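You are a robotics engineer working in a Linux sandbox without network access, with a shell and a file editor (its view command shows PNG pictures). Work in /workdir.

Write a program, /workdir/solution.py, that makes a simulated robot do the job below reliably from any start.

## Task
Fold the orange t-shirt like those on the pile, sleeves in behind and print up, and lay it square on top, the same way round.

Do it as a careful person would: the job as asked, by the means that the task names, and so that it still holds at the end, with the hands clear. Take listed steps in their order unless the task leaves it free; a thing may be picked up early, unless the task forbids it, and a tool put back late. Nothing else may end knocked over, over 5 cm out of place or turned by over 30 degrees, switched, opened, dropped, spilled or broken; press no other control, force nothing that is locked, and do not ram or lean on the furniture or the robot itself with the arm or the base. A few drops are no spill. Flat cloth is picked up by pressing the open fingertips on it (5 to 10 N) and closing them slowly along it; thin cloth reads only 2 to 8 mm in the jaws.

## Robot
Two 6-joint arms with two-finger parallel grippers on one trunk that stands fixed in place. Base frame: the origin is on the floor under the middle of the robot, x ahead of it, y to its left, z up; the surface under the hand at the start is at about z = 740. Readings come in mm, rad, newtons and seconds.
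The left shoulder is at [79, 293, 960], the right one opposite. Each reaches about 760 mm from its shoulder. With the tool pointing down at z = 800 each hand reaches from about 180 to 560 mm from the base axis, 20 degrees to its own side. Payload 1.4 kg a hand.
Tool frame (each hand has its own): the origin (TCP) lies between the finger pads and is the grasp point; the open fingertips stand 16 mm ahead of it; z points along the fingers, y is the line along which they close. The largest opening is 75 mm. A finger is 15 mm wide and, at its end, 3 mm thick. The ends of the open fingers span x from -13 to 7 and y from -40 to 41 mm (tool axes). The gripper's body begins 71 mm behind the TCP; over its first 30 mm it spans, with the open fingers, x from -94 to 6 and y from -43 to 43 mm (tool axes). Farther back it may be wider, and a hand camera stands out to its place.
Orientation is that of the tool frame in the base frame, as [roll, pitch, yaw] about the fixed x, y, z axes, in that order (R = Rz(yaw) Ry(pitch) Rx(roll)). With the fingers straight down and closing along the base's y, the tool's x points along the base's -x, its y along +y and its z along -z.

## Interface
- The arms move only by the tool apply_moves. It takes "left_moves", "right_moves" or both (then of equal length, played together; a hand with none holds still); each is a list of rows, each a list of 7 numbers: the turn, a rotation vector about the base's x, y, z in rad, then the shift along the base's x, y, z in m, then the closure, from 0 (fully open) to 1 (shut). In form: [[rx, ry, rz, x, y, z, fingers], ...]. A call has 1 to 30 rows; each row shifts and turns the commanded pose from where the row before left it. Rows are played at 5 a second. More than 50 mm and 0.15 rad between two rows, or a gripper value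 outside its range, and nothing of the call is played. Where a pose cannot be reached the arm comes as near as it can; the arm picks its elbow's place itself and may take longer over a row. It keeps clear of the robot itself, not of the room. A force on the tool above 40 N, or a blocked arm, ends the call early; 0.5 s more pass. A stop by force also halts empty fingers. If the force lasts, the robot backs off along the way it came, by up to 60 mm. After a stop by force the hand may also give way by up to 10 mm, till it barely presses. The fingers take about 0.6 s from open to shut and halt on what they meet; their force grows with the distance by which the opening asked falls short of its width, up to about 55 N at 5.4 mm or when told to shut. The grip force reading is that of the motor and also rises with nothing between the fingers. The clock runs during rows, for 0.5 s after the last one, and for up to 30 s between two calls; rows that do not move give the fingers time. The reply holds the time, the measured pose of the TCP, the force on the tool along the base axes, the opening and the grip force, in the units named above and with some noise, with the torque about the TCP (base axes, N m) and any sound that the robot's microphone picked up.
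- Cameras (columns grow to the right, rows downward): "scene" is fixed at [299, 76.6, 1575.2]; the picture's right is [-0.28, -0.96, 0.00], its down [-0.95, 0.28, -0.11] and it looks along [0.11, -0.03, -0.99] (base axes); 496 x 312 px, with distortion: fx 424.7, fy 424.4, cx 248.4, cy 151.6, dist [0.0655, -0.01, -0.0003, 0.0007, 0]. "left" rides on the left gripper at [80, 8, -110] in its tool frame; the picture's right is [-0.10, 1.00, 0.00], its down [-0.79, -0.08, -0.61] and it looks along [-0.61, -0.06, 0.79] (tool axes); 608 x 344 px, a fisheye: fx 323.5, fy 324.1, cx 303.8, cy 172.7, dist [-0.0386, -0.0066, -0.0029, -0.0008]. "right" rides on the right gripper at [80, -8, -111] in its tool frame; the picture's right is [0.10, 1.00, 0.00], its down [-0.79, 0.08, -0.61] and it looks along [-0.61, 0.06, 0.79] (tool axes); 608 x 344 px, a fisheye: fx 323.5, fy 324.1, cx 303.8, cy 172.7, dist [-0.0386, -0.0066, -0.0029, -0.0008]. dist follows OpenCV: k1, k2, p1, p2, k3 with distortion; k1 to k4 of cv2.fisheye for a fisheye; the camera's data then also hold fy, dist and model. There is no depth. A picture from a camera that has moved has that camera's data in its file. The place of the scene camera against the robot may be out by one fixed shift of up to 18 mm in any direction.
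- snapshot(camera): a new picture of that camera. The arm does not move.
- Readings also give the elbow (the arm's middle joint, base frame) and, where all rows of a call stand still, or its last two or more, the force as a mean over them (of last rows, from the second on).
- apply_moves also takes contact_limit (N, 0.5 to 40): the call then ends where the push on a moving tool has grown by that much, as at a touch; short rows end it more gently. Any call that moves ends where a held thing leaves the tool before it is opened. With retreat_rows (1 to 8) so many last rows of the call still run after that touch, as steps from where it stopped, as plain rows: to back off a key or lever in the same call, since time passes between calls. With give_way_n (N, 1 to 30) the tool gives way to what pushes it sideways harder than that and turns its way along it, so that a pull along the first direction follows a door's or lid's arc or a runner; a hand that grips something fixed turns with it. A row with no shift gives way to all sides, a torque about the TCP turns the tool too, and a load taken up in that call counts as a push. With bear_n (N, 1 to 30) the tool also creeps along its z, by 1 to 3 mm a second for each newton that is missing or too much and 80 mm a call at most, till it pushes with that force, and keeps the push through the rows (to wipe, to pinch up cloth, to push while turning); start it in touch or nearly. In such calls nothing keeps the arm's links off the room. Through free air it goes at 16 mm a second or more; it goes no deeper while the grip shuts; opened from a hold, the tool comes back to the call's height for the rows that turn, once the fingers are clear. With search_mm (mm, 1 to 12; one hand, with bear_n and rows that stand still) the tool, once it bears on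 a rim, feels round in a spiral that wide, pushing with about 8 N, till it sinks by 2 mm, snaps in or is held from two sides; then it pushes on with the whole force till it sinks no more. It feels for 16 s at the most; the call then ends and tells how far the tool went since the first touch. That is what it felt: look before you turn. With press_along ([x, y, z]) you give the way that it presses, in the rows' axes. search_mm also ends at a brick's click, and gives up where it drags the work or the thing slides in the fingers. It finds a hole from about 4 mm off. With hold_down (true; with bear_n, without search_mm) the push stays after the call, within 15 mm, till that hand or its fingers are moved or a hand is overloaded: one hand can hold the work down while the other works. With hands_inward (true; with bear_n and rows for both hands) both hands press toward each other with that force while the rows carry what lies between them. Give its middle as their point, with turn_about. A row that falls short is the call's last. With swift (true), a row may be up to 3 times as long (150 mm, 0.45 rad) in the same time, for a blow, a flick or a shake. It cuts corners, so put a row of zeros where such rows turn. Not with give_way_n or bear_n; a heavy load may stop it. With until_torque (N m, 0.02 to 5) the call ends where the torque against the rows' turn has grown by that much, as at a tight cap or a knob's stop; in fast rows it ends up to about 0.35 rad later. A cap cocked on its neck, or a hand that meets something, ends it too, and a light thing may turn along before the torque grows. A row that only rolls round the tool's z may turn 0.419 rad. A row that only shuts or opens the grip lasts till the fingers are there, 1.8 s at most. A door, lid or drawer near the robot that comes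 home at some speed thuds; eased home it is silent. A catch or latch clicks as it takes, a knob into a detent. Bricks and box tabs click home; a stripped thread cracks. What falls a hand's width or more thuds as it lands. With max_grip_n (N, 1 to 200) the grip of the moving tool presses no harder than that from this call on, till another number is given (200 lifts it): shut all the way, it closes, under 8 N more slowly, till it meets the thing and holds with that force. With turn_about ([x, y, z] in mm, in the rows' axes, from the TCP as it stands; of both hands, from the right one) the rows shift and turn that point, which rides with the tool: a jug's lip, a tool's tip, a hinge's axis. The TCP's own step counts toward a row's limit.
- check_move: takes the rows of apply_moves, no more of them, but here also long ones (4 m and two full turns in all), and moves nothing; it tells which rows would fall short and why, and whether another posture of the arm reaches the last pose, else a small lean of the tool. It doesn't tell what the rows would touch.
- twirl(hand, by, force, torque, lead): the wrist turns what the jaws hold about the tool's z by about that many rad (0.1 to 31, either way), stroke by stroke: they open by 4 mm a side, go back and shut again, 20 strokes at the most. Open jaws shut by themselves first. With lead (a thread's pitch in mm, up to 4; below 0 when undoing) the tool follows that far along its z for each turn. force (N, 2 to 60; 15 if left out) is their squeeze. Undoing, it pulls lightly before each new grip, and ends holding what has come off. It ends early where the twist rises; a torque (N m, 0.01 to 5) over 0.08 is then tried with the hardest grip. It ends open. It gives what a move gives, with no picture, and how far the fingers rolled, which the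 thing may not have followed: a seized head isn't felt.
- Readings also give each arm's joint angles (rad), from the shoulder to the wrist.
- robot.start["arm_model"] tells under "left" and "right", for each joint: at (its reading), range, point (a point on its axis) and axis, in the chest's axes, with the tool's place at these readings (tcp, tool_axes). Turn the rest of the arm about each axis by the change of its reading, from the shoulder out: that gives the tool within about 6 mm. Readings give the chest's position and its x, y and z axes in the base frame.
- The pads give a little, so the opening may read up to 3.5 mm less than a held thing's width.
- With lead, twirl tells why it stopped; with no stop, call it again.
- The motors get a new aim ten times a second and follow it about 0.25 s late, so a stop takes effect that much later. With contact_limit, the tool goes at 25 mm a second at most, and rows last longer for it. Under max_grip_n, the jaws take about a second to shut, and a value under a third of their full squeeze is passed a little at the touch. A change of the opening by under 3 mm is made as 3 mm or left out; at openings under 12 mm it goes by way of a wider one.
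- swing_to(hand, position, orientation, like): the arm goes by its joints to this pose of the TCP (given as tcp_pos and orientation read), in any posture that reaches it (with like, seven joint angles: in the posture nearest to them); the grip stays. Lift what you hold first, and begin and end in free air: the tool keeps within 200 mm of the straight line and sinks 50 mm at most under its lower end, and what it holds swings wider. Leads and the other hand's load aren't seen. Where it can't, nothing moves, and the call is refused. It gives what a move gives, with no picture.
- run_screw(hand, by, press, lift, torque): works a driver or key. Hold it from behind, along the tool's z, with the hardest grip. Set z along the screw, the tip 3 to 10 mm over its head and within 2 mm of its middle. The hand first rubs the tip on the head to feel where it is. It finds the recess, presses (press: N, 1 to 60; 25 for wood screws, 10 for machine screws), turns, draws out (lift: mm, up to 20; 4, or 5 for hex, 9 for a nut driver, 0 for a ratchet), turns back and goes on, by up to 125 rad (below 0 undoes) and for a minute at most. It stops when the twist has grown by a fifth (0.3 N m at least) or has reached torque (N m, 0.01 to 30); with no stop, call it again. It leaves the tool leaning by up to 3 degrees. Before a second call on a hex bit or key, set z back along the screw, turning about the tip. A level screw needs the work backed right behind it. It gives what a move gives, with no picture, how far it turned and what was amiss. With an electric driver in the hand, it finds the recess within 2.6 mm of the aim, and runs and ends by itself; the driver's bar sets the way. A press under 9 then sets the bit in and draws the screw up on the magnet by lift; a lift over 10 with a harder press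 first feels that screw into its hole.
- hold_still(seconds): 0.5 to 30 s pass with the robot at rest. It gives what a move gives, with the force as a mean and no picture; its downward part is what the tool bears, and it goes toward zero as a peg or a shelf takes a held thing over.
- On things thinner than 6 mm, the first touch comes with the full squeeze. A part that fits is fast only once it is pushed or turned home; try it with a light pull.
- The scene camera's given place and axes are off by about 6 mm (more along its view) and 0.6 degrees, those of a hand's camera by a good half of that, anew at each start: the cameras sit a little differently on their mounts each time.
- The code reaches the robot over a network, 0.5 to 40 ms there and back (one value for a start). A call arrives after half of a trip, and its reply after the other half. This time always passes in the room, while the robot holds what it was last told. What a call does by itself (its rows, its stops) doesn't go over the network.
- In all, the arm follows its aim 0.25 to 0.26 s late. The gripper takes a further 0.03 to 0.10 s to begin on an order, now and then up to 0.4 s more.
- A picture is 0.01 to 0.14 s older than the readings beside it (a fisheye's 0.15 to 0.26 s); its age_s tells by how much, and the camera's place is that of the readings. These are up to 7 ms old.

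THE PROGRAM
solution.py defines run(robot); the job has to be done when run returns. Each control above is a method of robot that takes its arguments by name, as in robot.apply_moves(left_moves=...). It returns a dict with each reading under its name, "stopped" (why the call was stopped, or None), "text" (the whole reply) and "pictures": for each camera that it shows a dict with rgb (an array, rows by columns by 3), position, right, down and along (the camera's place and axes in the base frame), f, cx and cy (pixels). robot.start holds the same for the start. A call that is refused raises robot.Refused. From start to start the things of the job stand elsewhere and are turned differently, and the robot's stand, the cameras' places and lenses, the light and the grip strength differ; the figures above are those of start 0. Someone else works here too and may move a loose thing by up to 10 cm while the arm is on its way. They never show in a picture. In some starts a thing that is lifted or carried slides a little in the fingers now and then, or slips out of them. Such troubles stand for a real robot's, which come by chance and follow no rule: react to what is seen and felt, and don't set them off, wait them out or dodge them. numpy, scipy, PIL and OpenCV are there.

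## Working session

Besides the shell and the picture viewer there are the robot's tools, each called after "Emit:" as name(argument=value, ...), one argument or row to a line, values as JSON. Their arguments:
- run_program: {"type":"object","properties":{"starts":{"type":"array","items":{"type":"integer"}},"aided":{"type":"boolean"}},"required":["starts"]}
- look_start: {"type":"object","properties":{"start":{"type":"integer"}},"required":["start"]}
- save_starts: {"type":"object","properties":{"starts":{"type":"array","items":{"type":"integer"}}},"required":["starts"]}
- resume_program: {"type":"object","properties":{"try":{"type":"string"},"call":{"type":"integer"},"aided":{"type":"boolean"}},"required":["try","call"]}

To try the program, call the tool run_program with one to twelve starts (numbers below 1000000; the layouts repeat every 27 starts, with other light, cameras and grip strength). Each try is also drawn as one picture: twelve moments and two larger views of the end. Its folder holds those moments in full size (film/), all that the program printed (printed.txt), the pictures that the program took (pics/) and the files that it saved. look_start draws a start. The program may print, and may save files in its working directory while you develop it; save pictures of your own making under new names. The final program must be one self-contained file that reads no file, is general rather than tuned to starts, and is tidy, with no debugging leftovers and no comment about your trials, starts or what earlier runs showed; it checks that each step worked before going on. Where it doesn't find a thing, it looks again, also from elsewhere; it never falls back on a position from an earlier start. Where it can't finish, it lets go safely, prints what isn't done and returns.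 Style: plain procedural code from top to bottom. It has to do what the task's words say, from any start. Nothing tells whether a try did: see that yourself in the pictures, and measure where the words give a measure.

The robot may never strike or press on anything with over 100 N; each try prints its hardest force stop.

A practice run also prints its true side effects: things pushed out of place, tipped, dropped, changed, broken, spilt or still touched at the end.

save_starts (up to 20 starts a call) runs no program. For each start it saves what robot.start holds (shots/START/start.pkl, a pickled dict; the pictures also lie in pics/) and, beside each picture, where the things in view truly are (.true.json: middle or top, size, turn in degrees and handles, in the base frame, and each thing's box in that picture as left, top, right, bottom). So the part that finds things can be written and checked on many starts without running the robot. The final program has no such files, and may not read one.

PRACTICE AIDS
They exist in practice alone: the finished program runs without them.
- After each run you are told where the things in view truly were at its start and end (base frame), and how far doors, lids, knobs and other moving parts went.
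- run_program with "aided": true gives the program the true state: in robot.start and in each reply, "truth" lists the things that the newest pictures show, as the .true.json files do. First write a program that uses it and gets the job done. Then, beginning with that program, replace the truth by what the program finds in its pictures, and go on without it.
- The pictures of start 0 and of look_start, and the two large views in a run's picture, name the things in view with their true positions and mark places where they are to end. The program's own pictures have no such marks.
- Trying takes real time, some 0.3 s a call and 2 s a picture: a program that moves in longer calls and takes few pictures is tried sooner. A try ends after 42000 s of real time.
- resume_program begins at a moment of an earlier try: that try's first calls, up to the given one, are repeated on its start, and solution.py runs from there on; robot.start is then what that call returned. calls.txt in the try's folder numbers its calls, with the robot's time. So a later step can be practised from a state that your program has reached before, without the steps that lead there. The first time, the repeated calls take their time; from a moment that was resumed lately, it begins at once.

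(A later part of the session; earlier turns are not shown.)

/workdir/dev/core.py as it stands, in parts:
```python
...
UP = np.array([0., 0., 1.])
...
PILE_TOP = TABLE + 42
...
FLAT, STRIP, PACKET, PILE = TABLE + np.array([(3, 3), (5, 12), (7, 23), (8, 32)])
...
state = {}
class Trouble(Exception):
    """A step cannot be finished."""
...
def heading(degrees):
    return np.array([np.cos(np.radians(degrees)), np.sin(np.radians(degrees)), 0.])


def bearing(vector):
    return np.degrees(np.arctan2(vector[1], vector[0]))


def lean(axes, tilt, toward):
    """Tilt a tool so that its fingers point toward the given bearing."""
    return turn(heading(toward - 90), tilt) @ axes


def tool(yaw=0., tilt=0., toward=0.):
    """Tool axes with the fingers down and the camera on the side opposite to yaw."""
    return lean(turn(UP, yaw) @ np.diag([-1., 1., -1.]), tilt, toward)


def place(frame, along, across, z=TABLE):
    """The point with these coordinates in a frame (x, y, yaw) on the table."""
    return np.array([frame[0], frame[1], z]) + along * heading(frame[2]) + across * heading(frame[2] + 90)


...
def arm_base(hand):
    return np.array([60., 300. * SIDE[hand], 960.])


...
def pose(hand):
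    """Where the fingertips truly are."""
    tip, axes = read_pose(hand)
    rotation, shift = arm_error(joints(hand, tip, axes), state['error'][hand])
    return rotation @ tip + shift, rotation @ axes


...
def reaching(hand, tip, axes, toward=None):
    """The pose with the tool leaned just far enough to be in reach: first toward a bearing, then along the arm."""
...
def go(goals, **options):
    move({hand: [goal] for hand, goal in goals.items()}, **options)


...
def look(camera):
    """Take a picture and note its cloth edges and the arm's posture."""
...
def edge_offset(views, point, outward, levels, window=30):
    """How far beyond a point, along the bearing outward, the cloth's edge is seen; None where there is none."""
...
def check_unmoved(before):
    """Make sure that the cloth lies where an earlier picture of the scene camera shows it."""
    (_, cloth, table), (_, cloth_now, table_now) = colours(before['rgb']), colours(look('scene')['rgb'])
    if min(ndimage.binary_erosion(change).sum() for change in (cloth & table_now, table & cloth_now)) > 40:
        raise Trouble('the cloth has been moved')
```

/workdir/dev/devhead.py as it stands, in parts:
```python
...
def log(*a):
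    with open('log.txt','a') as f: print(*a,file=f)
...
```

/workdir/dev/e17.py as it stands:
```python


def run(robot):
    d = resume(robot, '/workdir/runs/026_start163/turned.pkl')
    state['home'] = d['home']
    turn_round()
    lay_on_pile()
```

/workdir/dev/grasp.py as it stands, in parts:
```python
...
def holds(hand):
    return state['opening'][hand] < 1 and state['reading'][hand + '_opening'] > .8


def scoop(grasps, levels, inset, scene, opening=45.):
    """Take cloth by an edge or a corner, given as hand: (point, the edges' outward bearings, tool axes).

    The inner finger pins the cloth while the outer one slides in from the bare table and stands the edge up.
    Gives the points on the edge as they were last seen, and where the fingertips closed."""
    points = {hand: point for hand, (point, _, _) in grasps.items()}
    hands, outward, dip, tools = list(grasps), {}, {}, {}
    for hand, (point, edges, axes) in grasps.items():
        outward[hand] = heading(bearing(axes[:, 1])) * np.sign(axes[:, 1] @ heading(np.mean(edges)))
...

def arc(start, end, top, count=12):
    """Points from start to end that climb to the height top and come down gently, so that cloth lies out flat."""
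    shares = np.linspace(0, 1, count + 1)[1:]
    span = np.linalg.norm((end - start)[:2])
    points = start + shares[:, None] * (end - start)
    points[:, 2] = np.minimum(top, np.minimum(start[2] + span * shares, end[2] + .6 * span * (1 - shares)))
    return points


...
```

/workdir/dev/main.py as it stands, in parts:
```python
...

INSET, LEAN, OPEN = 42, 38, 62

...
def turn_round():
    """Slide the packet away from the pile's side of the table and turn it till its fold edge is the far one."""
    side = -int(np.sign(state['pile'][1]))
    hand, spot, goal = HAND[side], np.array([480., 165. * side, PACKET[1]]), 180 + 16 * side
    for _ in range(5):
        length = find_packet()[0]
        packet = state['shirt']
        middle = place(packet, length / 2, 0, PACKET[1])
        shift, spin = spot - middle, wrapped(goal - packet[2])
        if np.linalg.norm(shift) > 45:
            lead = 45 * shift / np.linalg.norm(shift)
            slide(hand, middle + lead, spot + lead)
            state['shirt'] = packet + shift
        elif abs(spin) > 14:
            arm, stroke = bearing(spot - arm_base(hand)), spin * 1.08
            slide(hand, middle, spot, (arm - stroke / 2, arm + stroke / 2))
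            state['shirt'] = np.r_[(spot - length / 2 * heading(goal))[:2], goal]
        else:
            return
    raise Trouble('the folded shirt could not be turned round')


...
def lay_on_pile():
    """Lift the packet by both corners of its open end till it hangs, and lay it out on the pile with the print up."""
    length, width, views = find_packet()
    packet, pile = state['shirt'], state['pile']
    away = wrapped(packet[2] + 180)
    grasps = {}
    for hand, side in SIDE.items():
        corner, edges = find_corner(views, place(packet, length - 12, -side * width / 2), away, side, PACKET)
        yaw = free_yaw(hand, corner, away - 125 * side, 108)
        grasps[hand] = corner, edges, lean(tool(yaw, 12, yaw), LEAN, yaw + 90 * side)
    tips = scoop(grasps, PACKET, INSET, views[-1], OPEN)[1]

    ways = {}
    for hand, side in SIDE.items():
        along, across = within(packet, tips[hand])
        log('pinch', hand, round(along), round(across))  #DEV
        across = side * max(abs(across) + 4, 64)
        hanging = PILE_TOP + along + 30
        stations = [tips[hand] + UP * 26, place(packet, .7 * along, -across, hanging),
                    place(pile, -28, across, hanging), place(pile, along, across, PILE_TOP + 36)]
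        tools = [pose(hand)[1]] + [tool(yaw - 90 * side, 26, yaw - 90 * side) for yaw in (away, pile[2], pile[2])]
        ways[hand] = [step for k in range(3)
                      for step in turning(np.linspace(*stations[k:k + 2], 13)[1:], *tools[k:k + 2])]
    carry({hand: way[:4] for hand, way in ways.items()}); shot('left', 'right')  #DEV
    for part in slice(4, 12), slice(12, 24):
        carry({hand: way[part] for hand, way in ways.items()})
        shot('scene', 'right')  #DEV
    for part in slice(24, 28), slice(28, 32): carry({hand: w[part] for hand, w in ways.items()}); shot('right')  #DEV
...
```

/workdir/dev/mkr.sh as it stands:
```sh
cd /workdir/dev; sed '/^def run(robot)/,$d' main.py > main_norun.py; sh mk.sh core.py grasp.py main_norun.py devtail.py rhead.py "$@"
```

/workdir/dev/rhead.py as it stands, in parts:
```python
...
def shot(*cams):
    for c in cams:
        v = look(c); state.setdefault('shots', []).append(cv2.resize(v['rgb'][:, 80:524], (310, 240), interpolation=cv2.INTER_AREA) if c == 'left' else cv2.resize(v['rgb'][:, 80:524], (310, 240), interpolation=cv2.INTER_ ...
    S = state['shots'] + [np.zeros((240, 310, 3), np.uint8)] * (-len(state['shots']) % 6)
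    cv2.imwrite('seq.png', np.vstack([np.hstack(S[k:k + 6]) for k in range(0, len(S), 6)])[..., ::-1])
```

```bash
cd /workdir/dev; python3 sheet.py 026 300 'packet:0,0,400,400' 162 163 165 166 168 169 170 171 172 173 174 175; python3 -c "
import cv2; a=cv2.imread('/workdir/tmp/m.png'); print(a.shape)"; cat sheet.py
```

```text
(600, 1800, 3)
import sys,glob,os
from PIL import Image, ImageDraw
# sheet.py run height 'name[:x0,y0,x1,y1];...' starts...
run=sys.argv[1]; H=int(sys.argv[2]); specs=sys.argv[3].split(';'); tiles=[]
for st in sys.argv[4:]:
    D=glob.glob(f'/workdir/runs/{run}_start{st}')+glob.glob(f'/workdir/runs/{run}_start{st}_*'); row=[]
    for sp in specs:
        nm,*b=sp.split(':'); f=f'{D[0]}/{nm}.png'
        if not os.path.exists(f): continue
        i=Image.open(f).convert('RGB')
        if b: i=i.crop([int(x) for x in b[0].split(',')])
        i=i.resize((int(i.width*H/i.height),H),Image.LANCZOS); ImageDraw.Draw(i).text((3,3),f'{st} {nm}',fill=(255,255,0)); row.append(i)
    if row: tiles.append(row)
w=max(sum(i.width for i in r) for r in tiles); per=min(len(tiles),max(1,1800//w)); W=Image.new('RGB',(w*per,H*((len(tiles)+per-1)//per)))
for k,r in enumerate(tiles):
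    x=w*(k%per)
    for i in r: W.paste(i,(x,H*(k//per))); x+=i.width
W.save('/workdir/tmp/m.png')
```

```bash
cd /workdir/dev; mkdir -p old27; cp core.py grasp.py main.py devtail.py old27/
python3 - <<'E'
s=open('grasp.py').read()
a=s.index('def scoop('); b=s.index('def arc(')
new='''def scoop(grasps, levels, inset, scene, openings=(45., 0)):
    """Take cloth by an edge or a corner, given as hand: (point, the edges' outward bearings, tool axes).

    The inner finger pins the cloth while the outer one slides in from the bare table and stands the edge up.
    A leaned hand closes in two strokes: it sinks till the inner finger lies on the cloth, then it rises a little.
    Gives the points on the edge as they were last seen, and where the fingertips closed."""
    points = {hand: point for hand, (point, _, _) in grasps.items()}
    hands, opening, outward, slope, tools = list(grasps), openings[0], {}, {}, {}
    for hand, (point, edges, axes) in grasps.items():
        outward[hand] = heading(bearing(axes[:, 1])) * np.sign(axes[:, 1] @ heading(np.mean(edges)))
        slope[hand] = UP * abs(axes[2, 1]) * (len(openings) > 2)
        along_edge = np.cross(UP, outward[hand])
        along_edge *= np.sign(along_edge @ (point - arm_base(hand)))
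        for tip in (point - outward[hand] * inset, point + outward[hand] * (opening / 2 - inset) + UP * 20):
            axes = reaching(hand, tip, axes, bearing(along_edge))[1]
        tools[hand] = axes

    def above(height):
        return {hand: (points[hand] + outward[hand] * (opening / 2 - inset) + UP * height + slope[hand] * opening / 2,
                       tools[hand], opening) for hand in hands}

    thickness = (levels[1] - levels[0]) / 2
    go({hand: (*reaching(hand, tip, axes), opening) for hand, (tip, axes, _) in above(85 + thickness).items()}, step=44)
    for repeat in range(3):
        go(above(50 + thickness))
        go(above(34 + thickness))
        if not repeat:
            check_unmoved(scene)
        for hand in hands:
            view = look(hand)
            for edge in grasps[hand][1]:
                log('   offset', hand, edge_offset([view], points[hand], edge, levels))  #DEV
                points[hand] = points[hand] + heading(edge) * (edge_offset([view], points[hand], edge, levels) or 0)
        go(above(12))
        press = dict(bear_n=6, press_along=[0, 0, -1], rows=5)
        go({hand: (None, None, None) for hand in hands}, **press)
        if levels is PACKET: shot(*hands)  #DEV
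        for wide, narrow in zip(openings, openings[1:]):
            stroke, rise = (wide - narrow) / 2, -1 if narrow else .5
            go({hand: (pose(hand)[0] - outward[hand] * (stroke - 1) + slope[hand] * stroke * rise, None, narrow)
                for hand in hands}, **press)
            if levels is PACKET: shot(*hands); log('   force', [state['reading'][h + '_ft_force'] for h in hands])  #DEV
        for hand in hands: log('   held', hand, round((points[hand] - pose(hand)[0]) @ outward[hand]), state['reading'][hand + '_opening'])  #DEV
        hands = [hand for hand in hands if not holds(hand)]
        if not hands:
            tips = {hand: pose(hand)[0] for hand in grasps}
            go({hand: (tip + UP * 26, None, 0) for hand, tip in tips.items()})
            return points, tips
        go({hand: (pose(hand)[0] + UP * 40, None, 20) for hand in hands})
        inset += 4
    raise Trouble('the cloth could not be picked up')


'''
open('grasp.py','w').write(s[:a]+new+s[b:])
m=open('main.py').read()
m=m.replace("INSET, LEAN, OPEN = 42, 38, 62","INSET, LEAN, OPEN, BACK, DROP = 55, 38, 74, 8, 36")
m=m.replace("views[-1], OPEN)[1]","views[-1], (OPEN, 28, 0))[1]")
m=m.replace("place(pile, -28, across, hanging), place(pile, along, across, PILE_TOP + 36)]","place(pile, -28 - BACK, across, hanging), place(pile, along - BACK, across, PILE_TOP + DROP)]")
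open('main.py','w').write(m)
E
sh mkr.sh e17.py
```

```text
(no output)
```

Emit:
resume_program(
  try="026_start163",
  call=160,
  aided=true,
)

```text
start 163: the program ran to its end; ended at 256 s after 66 calls; force stops 1, the hardest at 40 N; side effects: stall pile was pushed out of place; picture: runs/028_start163/film.png
truly, at the start (base frame, mm): orange t-shirt middle [456.0, -15.0, 742.0], its own corners (two of the hem, then the upper outer ends) [[227.0, -185.0, 742.0], [222.0, 148.0, 742.0], [567.0, 239.0, 743.0], [574.0, -266.0, 743.0]], the middle of its top edge [659.0, -12.0, 742.0], 100% lying open; folded orange t-shirt middle [452.0, -388.0, 771.0], turned -83.0 degrees; folded orange t-shirt middle [464.0, -379.0, 750.0], turned -86.0 degrees
truly, at the end (base frame, mm): orange t-shirt middle [348.0, -165.0, 796.0], its own corners (two of the hem, then the upper outer ends) [[436.0, -34.0, 798.0], [483.0, -167.0, 789.0], [334.0, -108.0, 789.0], [361.0, -169.0, 797.0]], the middle of its top edge [390.0, -236.0, 814.0], 33% lying open; folded orange t-shirt middle [391.0, -125.0, 771.0], turned -72.0 degrees; folded orange t-shirt middle [401.0, -121.0, 750.0], turned -74.0 degrees
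```

```bash
cd /workdir/runs; sed -n '/KEEP turned call 183/,$p' 028_start163/log.txt | cut -c1-400; cat > /workdir/dev/sq.py <<'E'
import cv2,numpy as np,sys,glob,os
d=glob.glob(f'/workdir/runs/{sys.argv[1]}_start{sys.argv[2]}*')[0]
a=cv2.imread(d+'/seq.png'); 
if os.path.exists(d+'/laid.png'):
    b=cv2.imread(d+'/laid.png'); b=cv2.resize(b,(310,240*310*340//(320*240)))[:240] if 0 else cv2.resize(b,(226,240)); 
    if a[-240:,-310:].any(): a=np.vstack([a,np.zeros_like(a[:240])])
    a[-240:,-226:]=b
cv2.imwrite('/workdir/tmp/m.png',a)
E
python3 /workdir/dev/sq.py 028 163
```

```text
KEEP turned call 183
 c184 scoop t=224/199 |l [377 232 854] e=[-3  5 -2] re=1 tilt=39 op=74.9 |r [404  51 856] e=[ 5 -7  0] re=1 tilt=39 op=74.9
 c185 scoop t=225/200 |l [382 226 823] e=[2 0 2] re=1 tilt=40 op=74.9 |r [404  64 827] e=[4 6 6] re=1 tilt=40 op=74.9
 c186 scoop t=225/201 |l [381 225 805] e=[ 1 -2  0] re=0 tilt=40 op=74.9 |r [398  58 803] e=[-1  0 -2] re=0 tilt=39 op=74.9
   offset left -9.414684775092143
   offset left 5.8504407784087284
   offset right -15.224127118237039
   offset right -14.529900343178761
 c190 scoop t=226/206 |l [382 233 770] e=[-6  0 -5] re=1 tilt=39 op=74.9 |r [409  71 774] e=[-4 -3  0] re=0 tilt=39 op=74.9
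 c191 scoop t=228/208 |l [383 233 769] e=[ 1  0 -1] re=0 tilt=39 op=74.9 |r [410  71 772] e=[ 0  0 -3] re=0 tilt=39 op=74.9
 c194 scoop t=228/218 |l [384 232 767] e=[-19  10  12] re=0 tilt=39 op=55.6 |r [411  71 769] e=[-15 -15  12] re=0 tilt=39 op=64.7
   !! stopped in row 2 (right hand): the force on the tool passed its limit at 40 N (the readings are from after the stop); the commanded pose is now the measured one
   force [[1.7, 0.6, -2.0], [1.0, -0.9, 2.9]]
 c197 scoop t=230/242 |l [390 226 763] e=[-5  0 -9] re=0 tilt=39 op=4.2 |r [419  80 767] e=[-1  0 -6] re=0 tilt=40 op=7.3
   force [[-1.6, 1.0, 2.1], [-2.2, -3.4, 2.0]]
   held left 23 4.2
   held right 27 7.3
 c200 scoop t=231/257 |l [393 226 786] e=[ 2  0 -2] re=0 tilt=39 op=4.2 |r [415  74 777] e=[ -4  -5 -16] re=2 tilt=38 op=7.3
pinch left 188 -80
pinch right 177 69
 c201 lay_on_pile t=232/276 |l [407 230 858] e=[-1  0 -1] re=0 tilt=32 op=4.2 |r [439  85 868] e=[ 2  4 10] re=1 tilt=32 op=7.0
 c204 lay_on_pile t=235/310 |l [ 448  235 1004] e=[ 2 -1  3] re=2 tilt=25 op=3.9 |r [472  83 980] e=[ 0  1 -9] re=2 tilt=39 op=7.0
 c207 lay_on_pile t=238/348 |l [ 227  -96 1002] e=[2 2 2] re=2 tilt=27 op=3.9 |r [ 282 -247  999] e=[ 6  0 10] re=2 tilt=27 op=6.8
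 c210 lay_on_pile t=239/368 |l [290 -77 945] e=[-3 -2  6] re=1 tilt=26 op=3.9 |r [ 332 -224  932] e=[-8  0  0] re=1 tilt=27 op=6.8
 c212 lay_on_pile t=241/387 |l [360 -52 879] e=[ 0 -1  1] re=0 tilt=26 op=3.9 |r [ 404 -202  877] e=[-1  0  2] re=0 tilt=26 op=6.8
 c214 lay_down t=242/405 |l [392 -37 844] e=[-2  3 -4] re=1 tilt=25 op=3.9 |r [ 435 -192  847] e=[-1 -2  0] re=0 tilt=26 op=6.8
 c215 lay_down t=243/421 |l [428 -28 818] e=[0 0 0] re=0 tilt=26 op=3.9 |r [ 469 -180  819] e=[ 0 -1  1] re=0 tilt=26 op=7.0
 c218 lay_down t=244/441 |l [475 -16 819] e=[ 4 -3  1] re=1 tilt=26 op=28.3 |r [ 520 -163  819] e=[8 1 1] re=2 tilt=26 op=28.1
 c219 lay_down t=245/445 |l [465 -11 876] e=[ -1   3 -17] re=1 tilt=25 op=28.3 |r [ 506 -166  878] e=[ -1   0 -15] re=2 tilt=26 op=28.1
 c220 park t=250/451 |l [282 435 941] e=[ 2 -5 11] re=1 tilt=1 op=74.9 |r [ 283 -437  939] e=[3 3 9] re=2 tilt=1 op=74.9
 c221 look_at t=251/453 |r [ 255 -177 1012] e=[-5  0  1] re=1 tilt=3 op=74.9
{'name': 'orange t-shirt', 'centre': [348.0, -165.0, 796.0], 'corners': [[239.0, -123.0, 791.0], [308.0, -273.0, 782.0], [500.0, -176.0, 786.0], [432.0, 5.0, 785.0]], 'top_z': 827.0, 'own_corners': [[436.0, -34.0, 798.0], [483.0, -167.0, 789.0], [334.0, -108.0, 789.0], [361.0, -169.0, 797.0]], 'lies_open': 0.33, 'neck': [390.0, -236.0, 814.0]}
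PILE now in seen frame [-2.  7.] -1.1 771.0
RESULT corners [[-29, 49], [-10, -115], [202, -82], [194, 111]] own [[185, 73], [189, -68], [66, 34], [72, -33]] neck [  79. -105.] top 827.0
 c224 look_at t=255/460 |r [342 -64 958] e=[-2 -6  1] re=1 tilt=1 op=74.9
```

View /workdir/tmp/m.png

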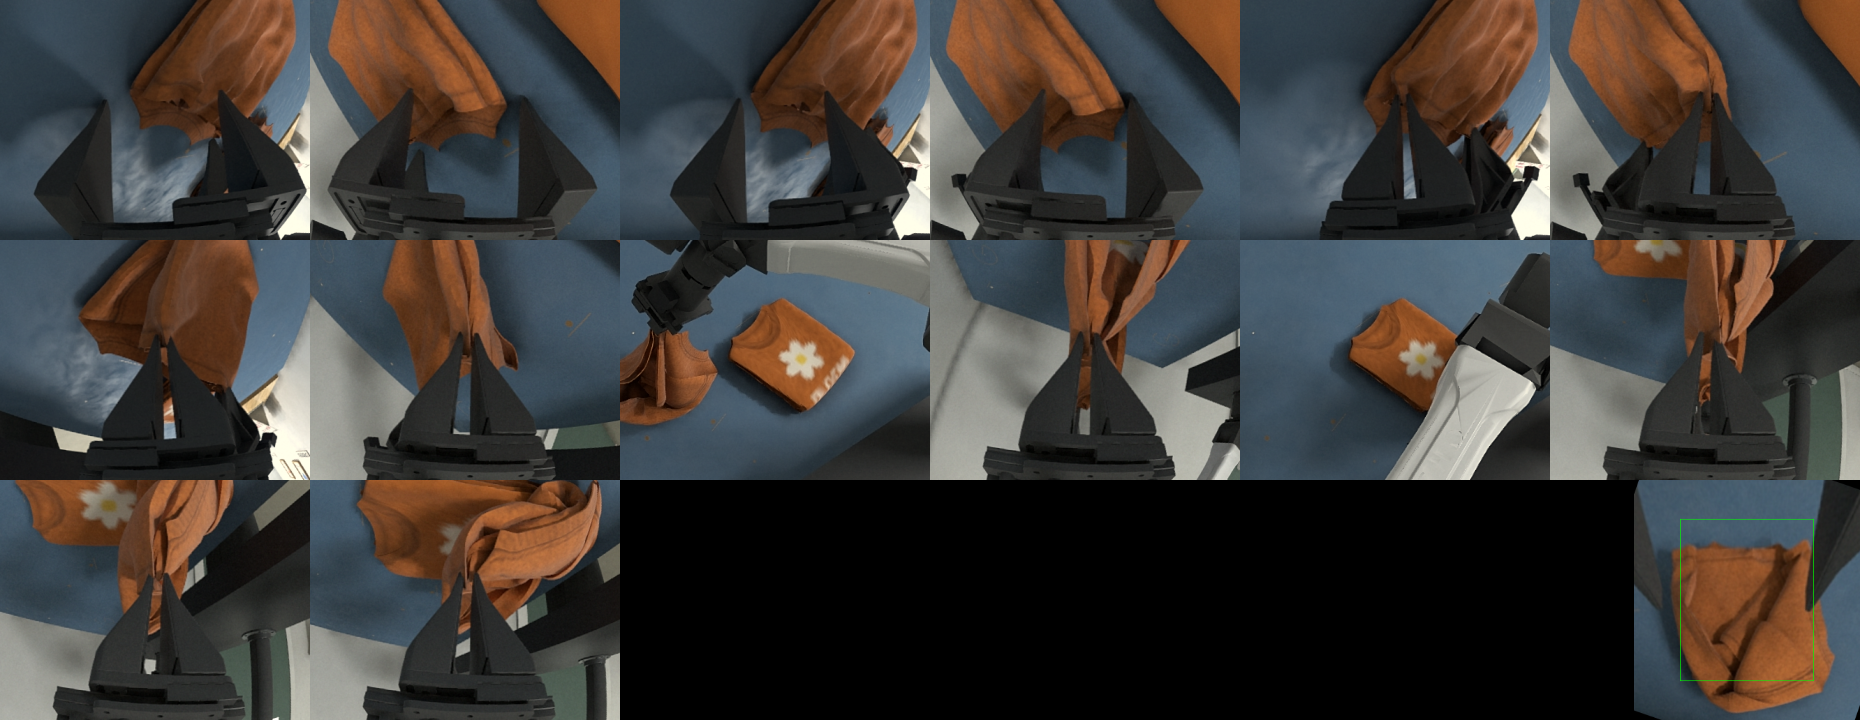

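```bash
cd /workdir/dev
python3 - <<'E'
s=open('grasp.py').read()
a=s.index('def scoop('); b=s.index('def arc(')
new='''def scoop(grasps, levels, inset, scene, opening=45., under=0):
    """Take cloth by an edge or a corner, given as hand: (point, the edges' outward bearings, tool axes).

    The inner finger pins the cloth while the outer one slides in from the bare table and stands the edge up.
    A leaned hand first slides its lower finger under the cloth like a spatula.
    Gives the points on the edge as they were last seen, and where the fingertips closed."""
    points = {hand: point for hand, (point, _, _) in grasps.items()}
    hands, outward, span, rise, tools = list(grasps), {}, {}, {}, {}
    for hand, (point, edges, axes) in grasps.items():
        outward[hand] = heading(bearing(axes[:, 1])) * np.sign(axes[:, 1] @ heading(np.mean(edges)))
        span[hand], rise[hand] = opening / 2 * abs(axes[:, 1] @ outward[hand]), max(0, opening / 2 * abs(axes[2, 1]) - 3)
        along_edge = np.cross(UP, outward[hand])
        along_edge *= np.sign(along_edge @ (point - arm_base(hand)))
        for tip in (point - outward[hand] * inset, point + outward[hand] * (opening / 2 - inset) + UP * 20):
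            axes = reaching(hand, tip, axes, bearing(along_edge))[1]
        tools[hand] = axes

    def above(height):
        return {hand: (points[hand] + outward[hand] * (span[hand] + under - inset) + UP * (height + rise[hand]),
                       tools[hand], opening) for hand in hands}

    thickness = (levels[1] - levels[0]) / 2
    go({hand: (*reaching(hand, tip, axes), opening) for hand, (tip, axes, _) in above(85 + thickness).items()}, step=44)
    for repeat in range(3):
        go(above(50 + thickness))
        go(above(34 + thickness))
        if not repeat:
            check_unmoved(scene)
        for hand in hands:
            view = look(hand)
            for edge in grasps[hand][1]:
                log('   offset', hand, edge_offset([view], points[hand], edge, levels))  #DEV
                points[hand] = points[hand] + heading(edge) * (edge_offset([view], points[hand], edge, levels) or 0)
        go(above(12))
        press = dict(bear_n=6, press_along=[0, 0, -1], rows=5)
        go({hand: (None, None, None) for hand in hands}, **press)
        if levels is PACKET: shot(*hands)  #DEV
        if under:
            go({hand: (pose(hand)[0] - outward[hand] * under, None, None) for hand in hands}, **dict(press, bear_n=4, rows=8))
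            shot(*hands); log('   force', [state['reading'][h + '_ft_force'] for h in hands])  #DEV
        go({hand: (pose(hand)[0] - outward[hand] * (span[hand] - 1), None, 0) for hand in hands}, **press)
        if levels is PACKET: shot(*hands); log('   force', [state['reading'][h + '_ft_force'] for h in hands])  #DEV
        for hand in hands: log('   held', hand, round((points[hand] - pose(hand)[0]) @ outward[hand]), state['reading'][hand + '_opening'])  #DEV
        hands = [hand for hand in hands if not holds(hand)]
        if not hands:
            tips = {hand: pose(hand)[0] for hand in grasps}
            go({hand: (tip + UP * 26, None, 0) for hand, tip in tips.items()})
            return points, tips
        go({hand: (pose(hand)[0] + UP * 40, None, 20) for hand in hands})
        inset += 4
    raise Trouble('the cloth could not be picked up')


'''
open('grasp.py','w').write(s[:a]+new+s[b:])
m=open('main.py').read()
m=m.replace("INSET, LEAN, OPEN, BACK, DROP = 55, 38, 74, 8, 36","INSET, LEAN, OPEN, BACK, DROP, UNDER = 56, 42, 48, 8, 36, 32")
m=m.replace("views[-1], (OPEN, 28, 0))[1]","views[-1], OPEN, UNDER)[1]")
open('main.py','w').write(m)
E
sh mkr.sh e17.py
```

```text
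(no output)
```

Emit:
resume_program(
  try="026_start163",
  call=160,
  aided=true,
)

```text
start 163: the program ran to its end; ended at 258 s after 66 calls; force stops 0; side effects: stall pile was pushed out of place; picture: runs/029_start163/film.png
truly, at the start (base frame, mm): orange t-shirt middle [456.0, -15.0, 742.0], its own corners (two of the hem, then the upper outer ends) [[227.0, -185.0, 742.0], [222.0, 148.0, 742.0], [567.0, 239.0, 743.0], [574.0, -266.0, 743.0]], the middle of its top edge [659.0, -12.0, 742.0], 100% lying open; folded orange t-shirt middle [452.0, -388.0, 771.0], turned -83.0 degrees; folded orange t-shirt middle [464.0, -379.0, 750.0], turned -86.0 degrees
truly, at the end (base frame, mm): orange t-shirt middle [366.0, -174.0, 793.0], its own corners (two of the hem, then the upper outer ends) [[430.0, -54.0, 803.0], [496.0, -161.0, 787.0], [337.0, -138.0, 787.0], [383.0, -187.0, 790.0]], the middle of its top edge [420.0, -215.0, 807.0], 30% lying open; folded orange t-shirt middle [391.0, -125.0, 771.0], turned -72.0 degrees; folded orange t-shirt middle [401.0, -121.0, 750.0], turned -74.0 degrees
```

```bash
cd /workdir/runs; sed -n '/KEEP turned call 183/,$p' 029_start163/log.txt | cut -c1-400; python3 /workdir/dev/sq.py 029 163
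```

```text
KEEP turned call 183
 c184 scoop t=224/148 |l [366 236 843] e=[-3  3 -3] re=1 tilt=43 op=48.9 |r [391  44 845] e=[ 4 -6 -1] re=1 tilt=43 op=48.4
 c185 scoop t=225/149 |l [371 233 814] e=[2 0 3] re=1 tilt=44 op=48.9 |r [393  57 817] e=[6 7 6] re=1 tilt=44 op=48.4
 c186 scoop t=226/150 |l [366 231 793] e=[-3 -2 -2] re=1 tilt=43 op=48.9 |r [387  49 793] e=[-1  0 -2] re=0 tilt=43 op=48.4
   offset left -6.215014668534854
   offset left 6.4614128864497875
   offset right -16.579887065969974
   offset right -16.299690695202756
 c190 scoop t=226/157 |l [370 239 763] e=[-4 -1 -2] re=1 tilt=43 op=48.9 |r [398  64 765] e=[-4 -4  0] re=1 tilt=43 op=48.1
 c191 scoop t=228/173 |l [369 239 763] e=[0 0 0] re=0 tilt=43 op=48.9 |r [399  64 765] e=[1 0 0] re=0 tilt=43 op=48.4
 c194 scoop t=230/200 |l [373 237 762] e=[-25  13  -1] re=5 tilt=39 op=48.9 |r [421  87 765] e=[-3  2  0] re=0 tilt=43 op=48.4
   force [[-15.9, 7.2, 17.2], [-4.1, -3.3, 3.8]]
 c197 scoop t=232/226 |l [413 219 771] e=[ 25 -10   9] re=6 tilt=43 op=3.4 |r [435 101 758] e=[ 2  3 -8] re=0 tilt=44 op=7.5
   force [[-2.5, 0.9, 3.6], [-3.5, -2.0, 2.8]]
   held left 50 3.4
   held right 52 7.5
 c200 scoop t=232/241 |l [414 218 794] e=[ 2 -1 -3] re=0 tilt=43 op=3.4 |r [433  96 765] e=[ -2  -5 -19] re=1 tilt=42 op=7.3
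pinch left 167 -71
pinch right 158 50
 c201 lay_on_pile t=234/260 |l [429 221 857] e=[ 0 -1  0] re=0 tilt=35 op=3.4 |r [451  99 847] e=[0 1 2] re=1 tilt=34 op=7.3
 c204 lay_on_pile t=236/300 |l [464 227 984] e=[ 2 -2  5] re=2 tilt=26 op=3.4 |r [483  91 960] e=[ -1   0 -10] re=2 tilt=39 op=7.3
 c207 lay_on_pile t=240/348 |l [ 227 -104  979] e=[0 4 0] re=1 tilt=27 op=3.4 |r [ 281 -236  987] e=[ 8  3 17] re=3 tilt=27 op=7.3
 c210 lay_on_pile t=241/369 |l [289 -88 930] e=[ 0 -2  5] re=1 tilt=26 op=3.4 |r [ 325 -221  918] e=[-6 -3 -1] re=1 tilt=27 op=7.3
 c212 lay_on_pile t=242/391 |l [349 -67 874] e=[-1 -2  2] re=0 tilt=26 op=3.4 |r [ 390 -197  872] e=[0 1 3] re=0 tilt=26 op=7.3
 c214 lay_down t=243/409 |l [380 -52 839] e=[-1  3 -5] re=1 tilt=26 op=3.4 |r [ 418 -188  845] e=[-1  0  1] re=0 tilt=26 op=7.3
 c215 lay_down t=244/425 |l [410 -43 818] e=[-1  1  0] re=1 tilt=26 op=3.4 |r [ 450 -179  819] e=[ 1 -2  1] re=1 tilt=26 op=7.3
 c218 lay_down t=246/447 |l [458 -32 820] e=[ 4 -3  2] re=1 tilt=27 op=27.8 |r [ 492 -161  819] e=[2 1 1] re=1 tilt=26 op=27.8
 c219 lay_down t=247/459 |l [450 -27 879] e=[  0   3 -14] re=2 tilt=25 op=27.8 |r [ 484 -165  879] e=[ -2   0 -14] re=2 tilt=26 op=27.8
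 c220 park t=251/473 |l [282 437 940] e=[ 2 -3 10] re=1 tilt=1 op=72.8 |r [ 284 -438  937] e=[4 2 7] re=1 tilt=1 op=72.8
 c221 look_at t=253/476 |r [ 260 -176 1014] e=[-1  1  3] re=1 tilt=3 op=72.8
{'name': 'orange t-shirt', 'centre': [366.0, -174.0, 793.0], 'corners': [[243.0, -135.0, 788.0], [359.0, -270.0, 756.0], [515.0, -164.0, 792.0], [431.0, -11.0, 788.0]], 'top_z': 826.0, 'own_corners': [[430.0, -54.0, 803.0], [496.0, -161.0, 787.0], [337.0, -138.0, 787.0], [383.0, -187.0, 790.0]], 'lies_open': 0.3, 'neck': [420.0, -215.0, 807.0]}
PILE now in seen frame [-2.  7.] -1.1 771.0
RESULT corners [[-29, 36], [39, -128], [220, -75], [188, 96]] own [[174, 55], [203, -67], [59, 4], [88, -56]] neck [114. -95.] top 826.0
 c224 look_at t=257/482 |r [341 -63 957] e=[-3 -6 -1] re=1 tilt=1 op=72.8
```

View /workdir/tmp/m.png

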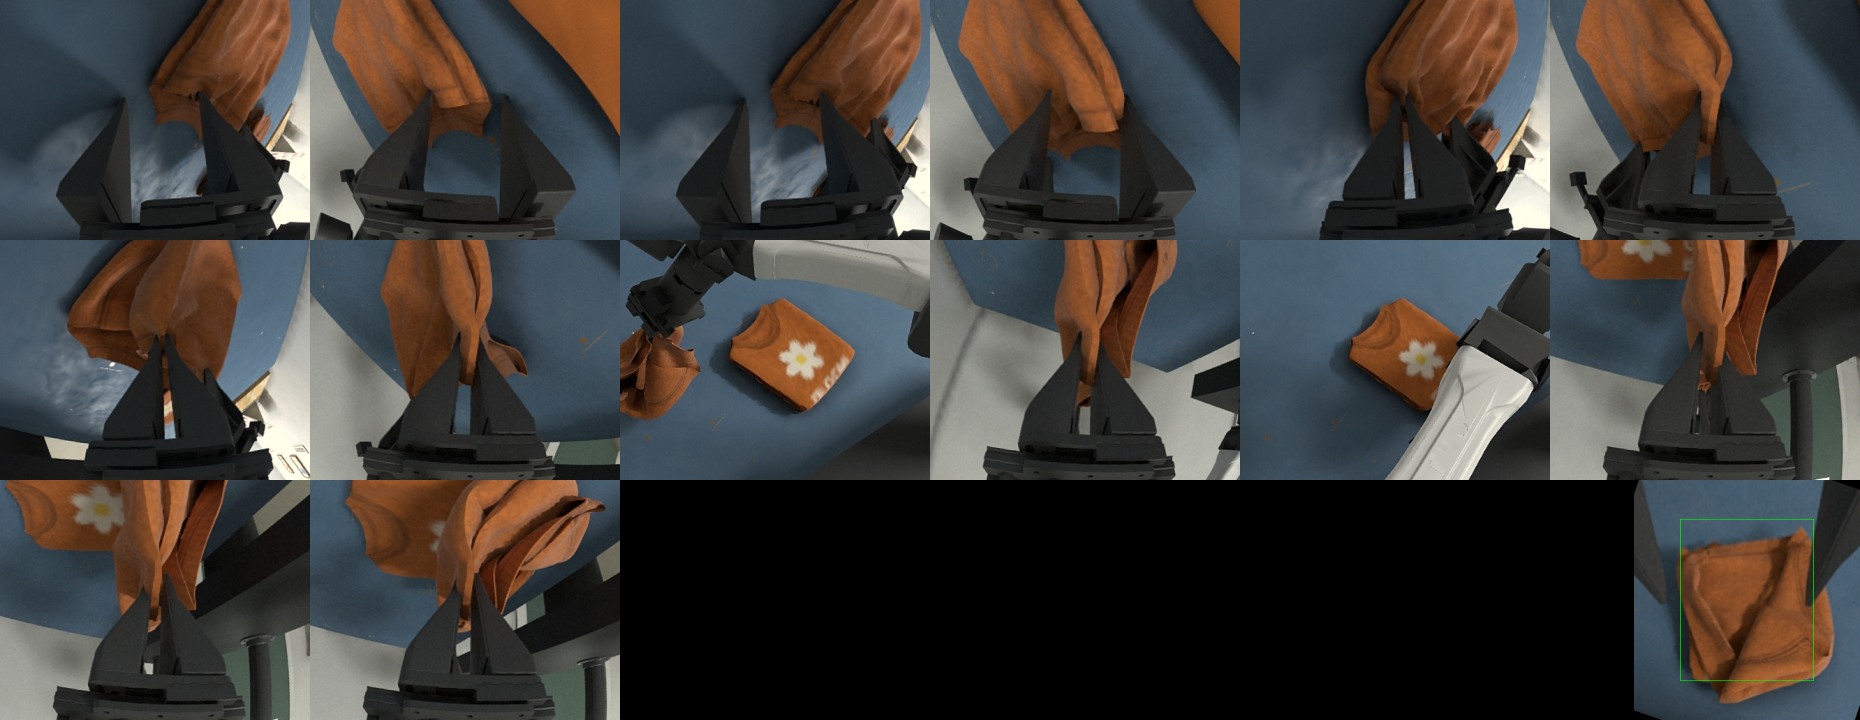

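```bash
cd /workdir/dev
python3 - <<'E'
s=open('grasp.py').read()
old=s[s.index("        if under:\n"):s.index("        go({hand: (pose(hand)[0] - outward[hand] * (span[hand] - 1), None, 0)")]
new='''        if under:
            creep({hand: -outward[hand] for hand in hands}, under)
            shot(*hands)  #DEV
'''
s=s.replace(old,new)
s=s.replace('''def scoop(''','''def creep(directions, distance):
    """Push fingertips that lie on the table along it. They trail their command, so go by the readings, then ease off."""
    starts, ordered = {hand: pose(hand)[0] for hand in directions}, dict.fromkeys(directions, 0)

    def gone(hand):
        return (pose(hand)[0] - starts[hand]) @ directions[hand]

    def push(steps):
        go({hand: (pose(hand)[0] + step * directions[hand], None, None) for hand, step in steps.items()},
           step=5, rows=3, bear_n=2, press_along=[0, 0, -1])
        for hand, step in steps.items():
            ordered[hand] += step
        log('   creep', [(h, round(gone(h)), round(ordered[h]), state['reading'][h + '_ft_force']) for h in directions])  #DEV

    for _ in range(4):
        steps = {hand: min(distance - gone(hand), 20 + 12 * (not ordered[hand])) for hand in directions
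                 if gone(hand) < distance - 7}
        if steps:
            push(steps)
        if state['reading']['stopped']:
            ordered = {hand: gone(hand) for hand in directions}
    push({hand: min(0, gone(hand) + 5 - ordered[hand]) for hand in directions})


def scoop(''')
open('grasp.py','w').write(s)
m=open('main.py').read()
m=m.replace("= 56, 42, 48, 8, 36, 32","= 48, 48, 44, 8, 36, 32")
m=m.replace("lean(tool(yaw, 12, yaw), LEAN","lean(tool(yaw, 6, yaw), LEAN")
m=m.replace("np.array([480., 165. * side, PACKET[1]])","np.array([500., 180. * side, PACKET[1]])")
m=m.replace("place(packet, .7 * along, -across, hanging)","place(packet, along, -across, hanging)")
open('main.py','w').write(m)
E
sh mkr.sh e17.py
```

```text
(no output)
```

Emit:
resume_program(
  try="026_start163",
  call=160,
  aided=true,
)

```text
start 163: the program crashed; ended at 227 s after 30 calls; force stops 1, the hardest at 40 N; side effects: stall pile was pushed out of place; picture: runs/030_start163/film.png
truly, at the start (base frame, mm): orange t-shirt middle [456.0, -15.0, 742.0], its own corners (two of the hem, then the upper outer ends) [[227.0, -185.0, 742.0], [222.0, 148.0, 742.0], [567.0, 239.0, 743.0], [574.0, -266.0, 743.0]], the middle of its top edge [659.0, -12.0, 742.0], 100% lying open; folded orange t-shirt middle [452.0, -388.0, 771.0], turned -83.0 degrees; folded orange t-shirt middle [464.0, -379.0, 750.0], turned -86.0 degrees
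truly, at the end (base frame, mm): orange t-shirt middle [505.0, 175.0, 751.0], its own corners (two of the hem, then the upper outer ends) [[399.0, 228.0, 759.0], [424.0, 90.0, 764.0], [462.0, 213.0, 750.0], [486.0, 145.0, 755.0]], the middle of its top edge [389.0, 157.0, 742.0], 29% lying open; folded orange t-shirt middle [401.0, -121.0, 750.0], turned -74.0 degrees; folded orange t-shirt middle [391.0, -125.0, 771.0], turned -72.0 degrees
Traceback (most recent call last):
  File "solution.py", line 996, in run
    lay_on_pile()
    ~~~~~~~~~~~^^
  File "solution.py", line 914, in lay_on_pile
    tips = scoop(grasps, PACKET, INSET, views[-1], OPEN, UNDER)[1]
           ~~~~~^^^^^^^^^^^^^^^^^^^^^^^^^^^^^^^^^^^^^^^^^^^^^^^
  File "solution.py", line 580, in scoop
    go(above(12))
    ~~^^^^^^^^^^^
  File "solution.py", line 236, in go
    move({hand: [goal] for hand, goal in goals.items()}, **options)
    ~~~~^^^^^^^^^^^^^^^^^^^^^^^^^^^^^^^^^^^^^^^^^^^^^^^^^^^^^^^^^^^
  File "solution.py", line 232, in move
    raise Trouble(f"a move was stopped ({state['reading']['stopped']})")
<run_path>.Trouble: a move was stopped (stopped in row 1 (left hand): the force on the tool passed its limit at 40 N (the readings are from after the stop); the commanded pose is now the measured one)
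```

```bash
cd /workdir/runs; sed -n '/KEEP turned call 178/,$p' 030_start163/log.txt | cut -c1-400; python3 /workdir/dev/sq.py 030 163
```

```text
KEEP turned call 178
 c179 look_at t=215/177 |l [466  60 963] e=[1 5 4] re=1 tilt=7 op=74.9
 c182 park t=218/183 |l [282 436 927] e=[ 2 -4 -3] re=0 tilt=0 op=74.9
{'name': 'orange t-shirt', 'centre': [505.0, 175.0, 751.0], 'corners': [[390.0, 256.0, 749.0], [411.0, 68.0, 745.0], [614.0, 95.0, 744.0], [571.0, 284.0, 771.0]], 'top_z': 778.0, 'own_corners': [[399.0, 228.0, 759.0], [424.0, 90.0, 764.0], [462.0, 213.0, 750.0], [486.0, 145.0, 755.0]], 'lies_open': 0.29, 'neck': [389.0, 157.0, 742.0]}
MEASURE [606.3 185.8 188.5] 215 198
KEEP turned call 183
 c184 scoop t=224/191 |l [378 247 848] e=[-2  1  2] re=0 tilt=49 op=45.5 |r [411  51 844] e=[ 3 -6 -2] re=1 tilt=48 op=43.9
 c185 scoop t=225/192 |l [381 246 813] e=[1 0 2] re=0 tilt=49 op=45.5 |r [411  62 816] e=[4 5 5] re=1 tilt=49 op=43.9
 c186 scoop t=225/193 |l [380 246 795] e=[-1  0 -1] re=0 tilt=48 op=45.5 |r [408  59 796] e=[0 2 0] re=1 tilt=49 op=43.9
   offset left -10.426615622256021
   offset left 2.770402051168989
   offset right None
   offset right -22.722601846354138
 c190 scoop t=226/205 |l [384 249 764] e=[-6 -2 -1] re=1 tilt=47 op=45.5 |r [405  72 765] e=[ 0 -8  0] re=1 tilt=48 op=43.7
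   !! stopped in row 1 (left hand): the force on the tool passed its limit at 40 N (the readings are from after the stop); the commanded pose is now the measured one[ WARN:0@0.026] global loadsave.cpp:275 findDecoder imread_('/workdir/runs/030_start163/seq.png'): can't open/read file: check file path/integrity
Traceback (most recent call last):
  File "/workdir/dev/sq.py", line 8, in <module>
    cv2.imwrite('/workdir/tmp/m.png',a)
    ~~~~~~~~~~~^^^^^^^^^^^^^^^^^^^^^^^^
cv2.error: OpenCV(4.12.0) /io/opencv/modules/imgcodecs/src/loadsave.cpp:1146: error: (-215:Assertion failed) !_img.empty() in function 'imwrite'
```

View /workdir/tmp/m.png

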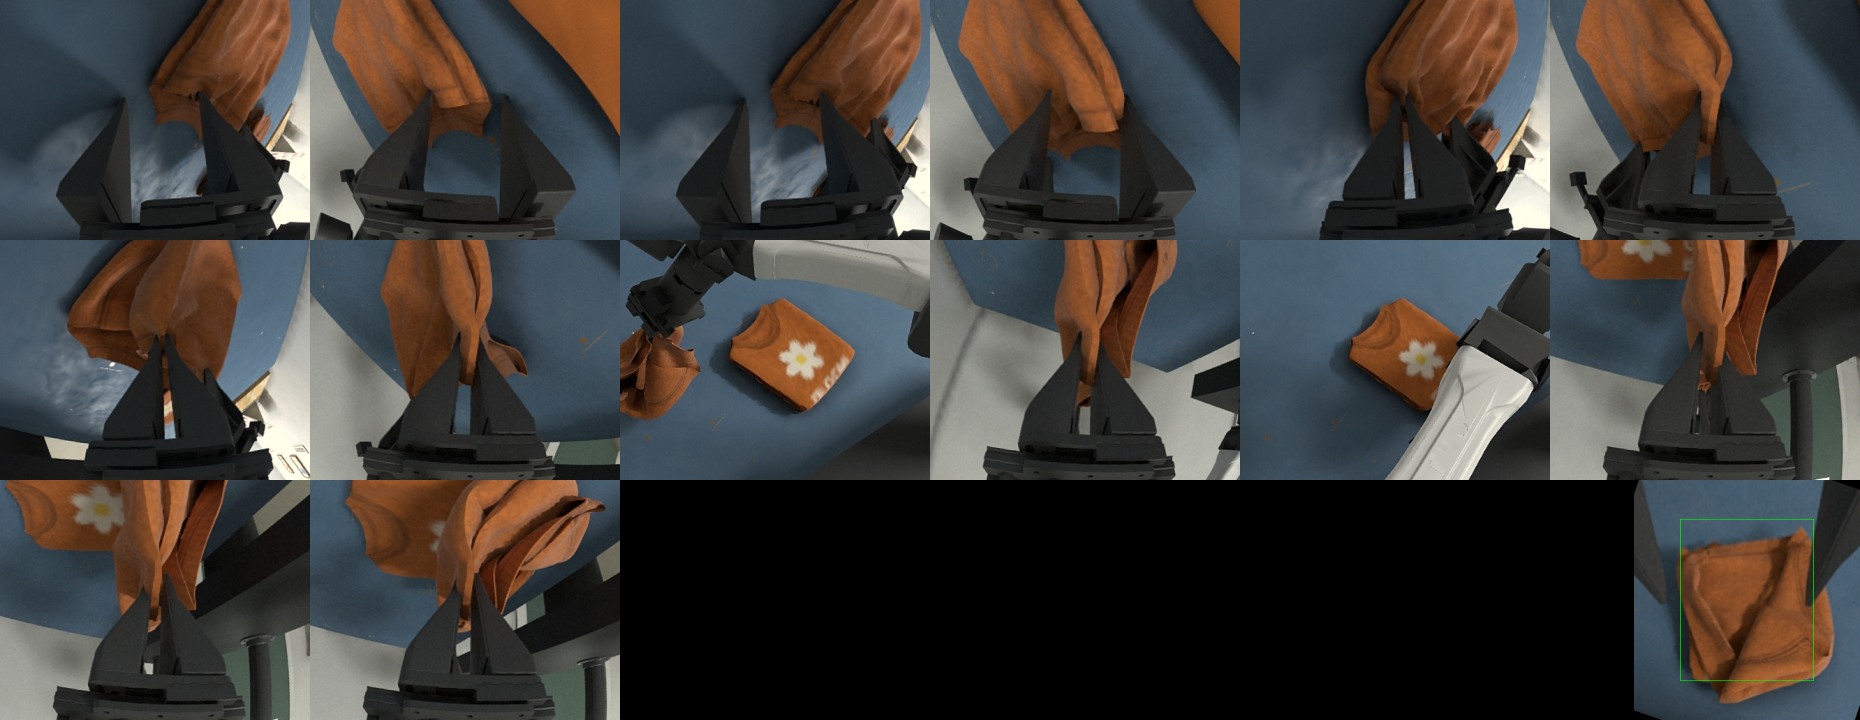

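```bash
cd /workdir/dev
python3 - <<'E'
s=open('grasp.py').read()
s=s.replace("""        span[hand], rise[hand] = opening / 2 * abs(axes[:, 1] @ outward[hand]), max(0, opening / 2 * abs(axes[2, 1]) - 3)
""","""        span[hand], rise[hand] = opening / 2 * abs(axes[:, 1] @ outward[hand]), (opening / 2 + 8) * abs(axes[2, 1]) - 2
""")
s=s.replace("for edge in grasps[hand][1]:","for edge in grasps[hand][1] * 2:")
s=s.replace("""        go(above(12))
""","""        go(above(12), step=12)
""")
open('grasp.py','w').write(s)
E
sh mkr.sh e17.py; rm /workdir/tmp/m.png
```

```text
(no output)
```

Emit:
resume_program(
  try="026_start163",
  call=160,
  aided=true,
)

```text
start 163: the program ran to its end; ended at 262 s after 68 calls; force stops 0; side effects: stall pile was pushed out of place; picture: runs/031_start163/film.png
truly, at the start (base frame, mm): orange t-shirt middle [456.0, -15.0, 742.0], its own corners (two of the hem, then the upper outer ends) [[227.0, -185.0, 742.0], [222.0, 148.0, 742.0], [567.0, 239.0, 743.0], [574.0, -266.0, 743.0]], the middle of its top edge [659.0, -12.0, 742.0], 100% lying open; folded orange t-shirt middle [452.0, -388.0, 771.0], turned -83.0 degrees; folded orange t-shirt middle [464.0, -379.0, 750.0], turned -86.0 degrees
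truly, at the end (base frame, mm): orange t-shirt middle [366.0, -142.0, 794.0], its own corners (two of the hem, then the upper outer ends) [[440.0, -55.0, 790.0], [495.0, -170.0, 789.0], [349.0, -115.0, 787.0], [376.0, -170.0, 791.0]], the middle of its top edge [455.0, -108.0, 796.0], 30% lying open; folded orange t-shirt middle [391.0, -125.0, 771.0], turned -72.0 degrees; folded orange t-shirt middle [401.0, -121.0, 750.0], turned -74.0 degrees
```

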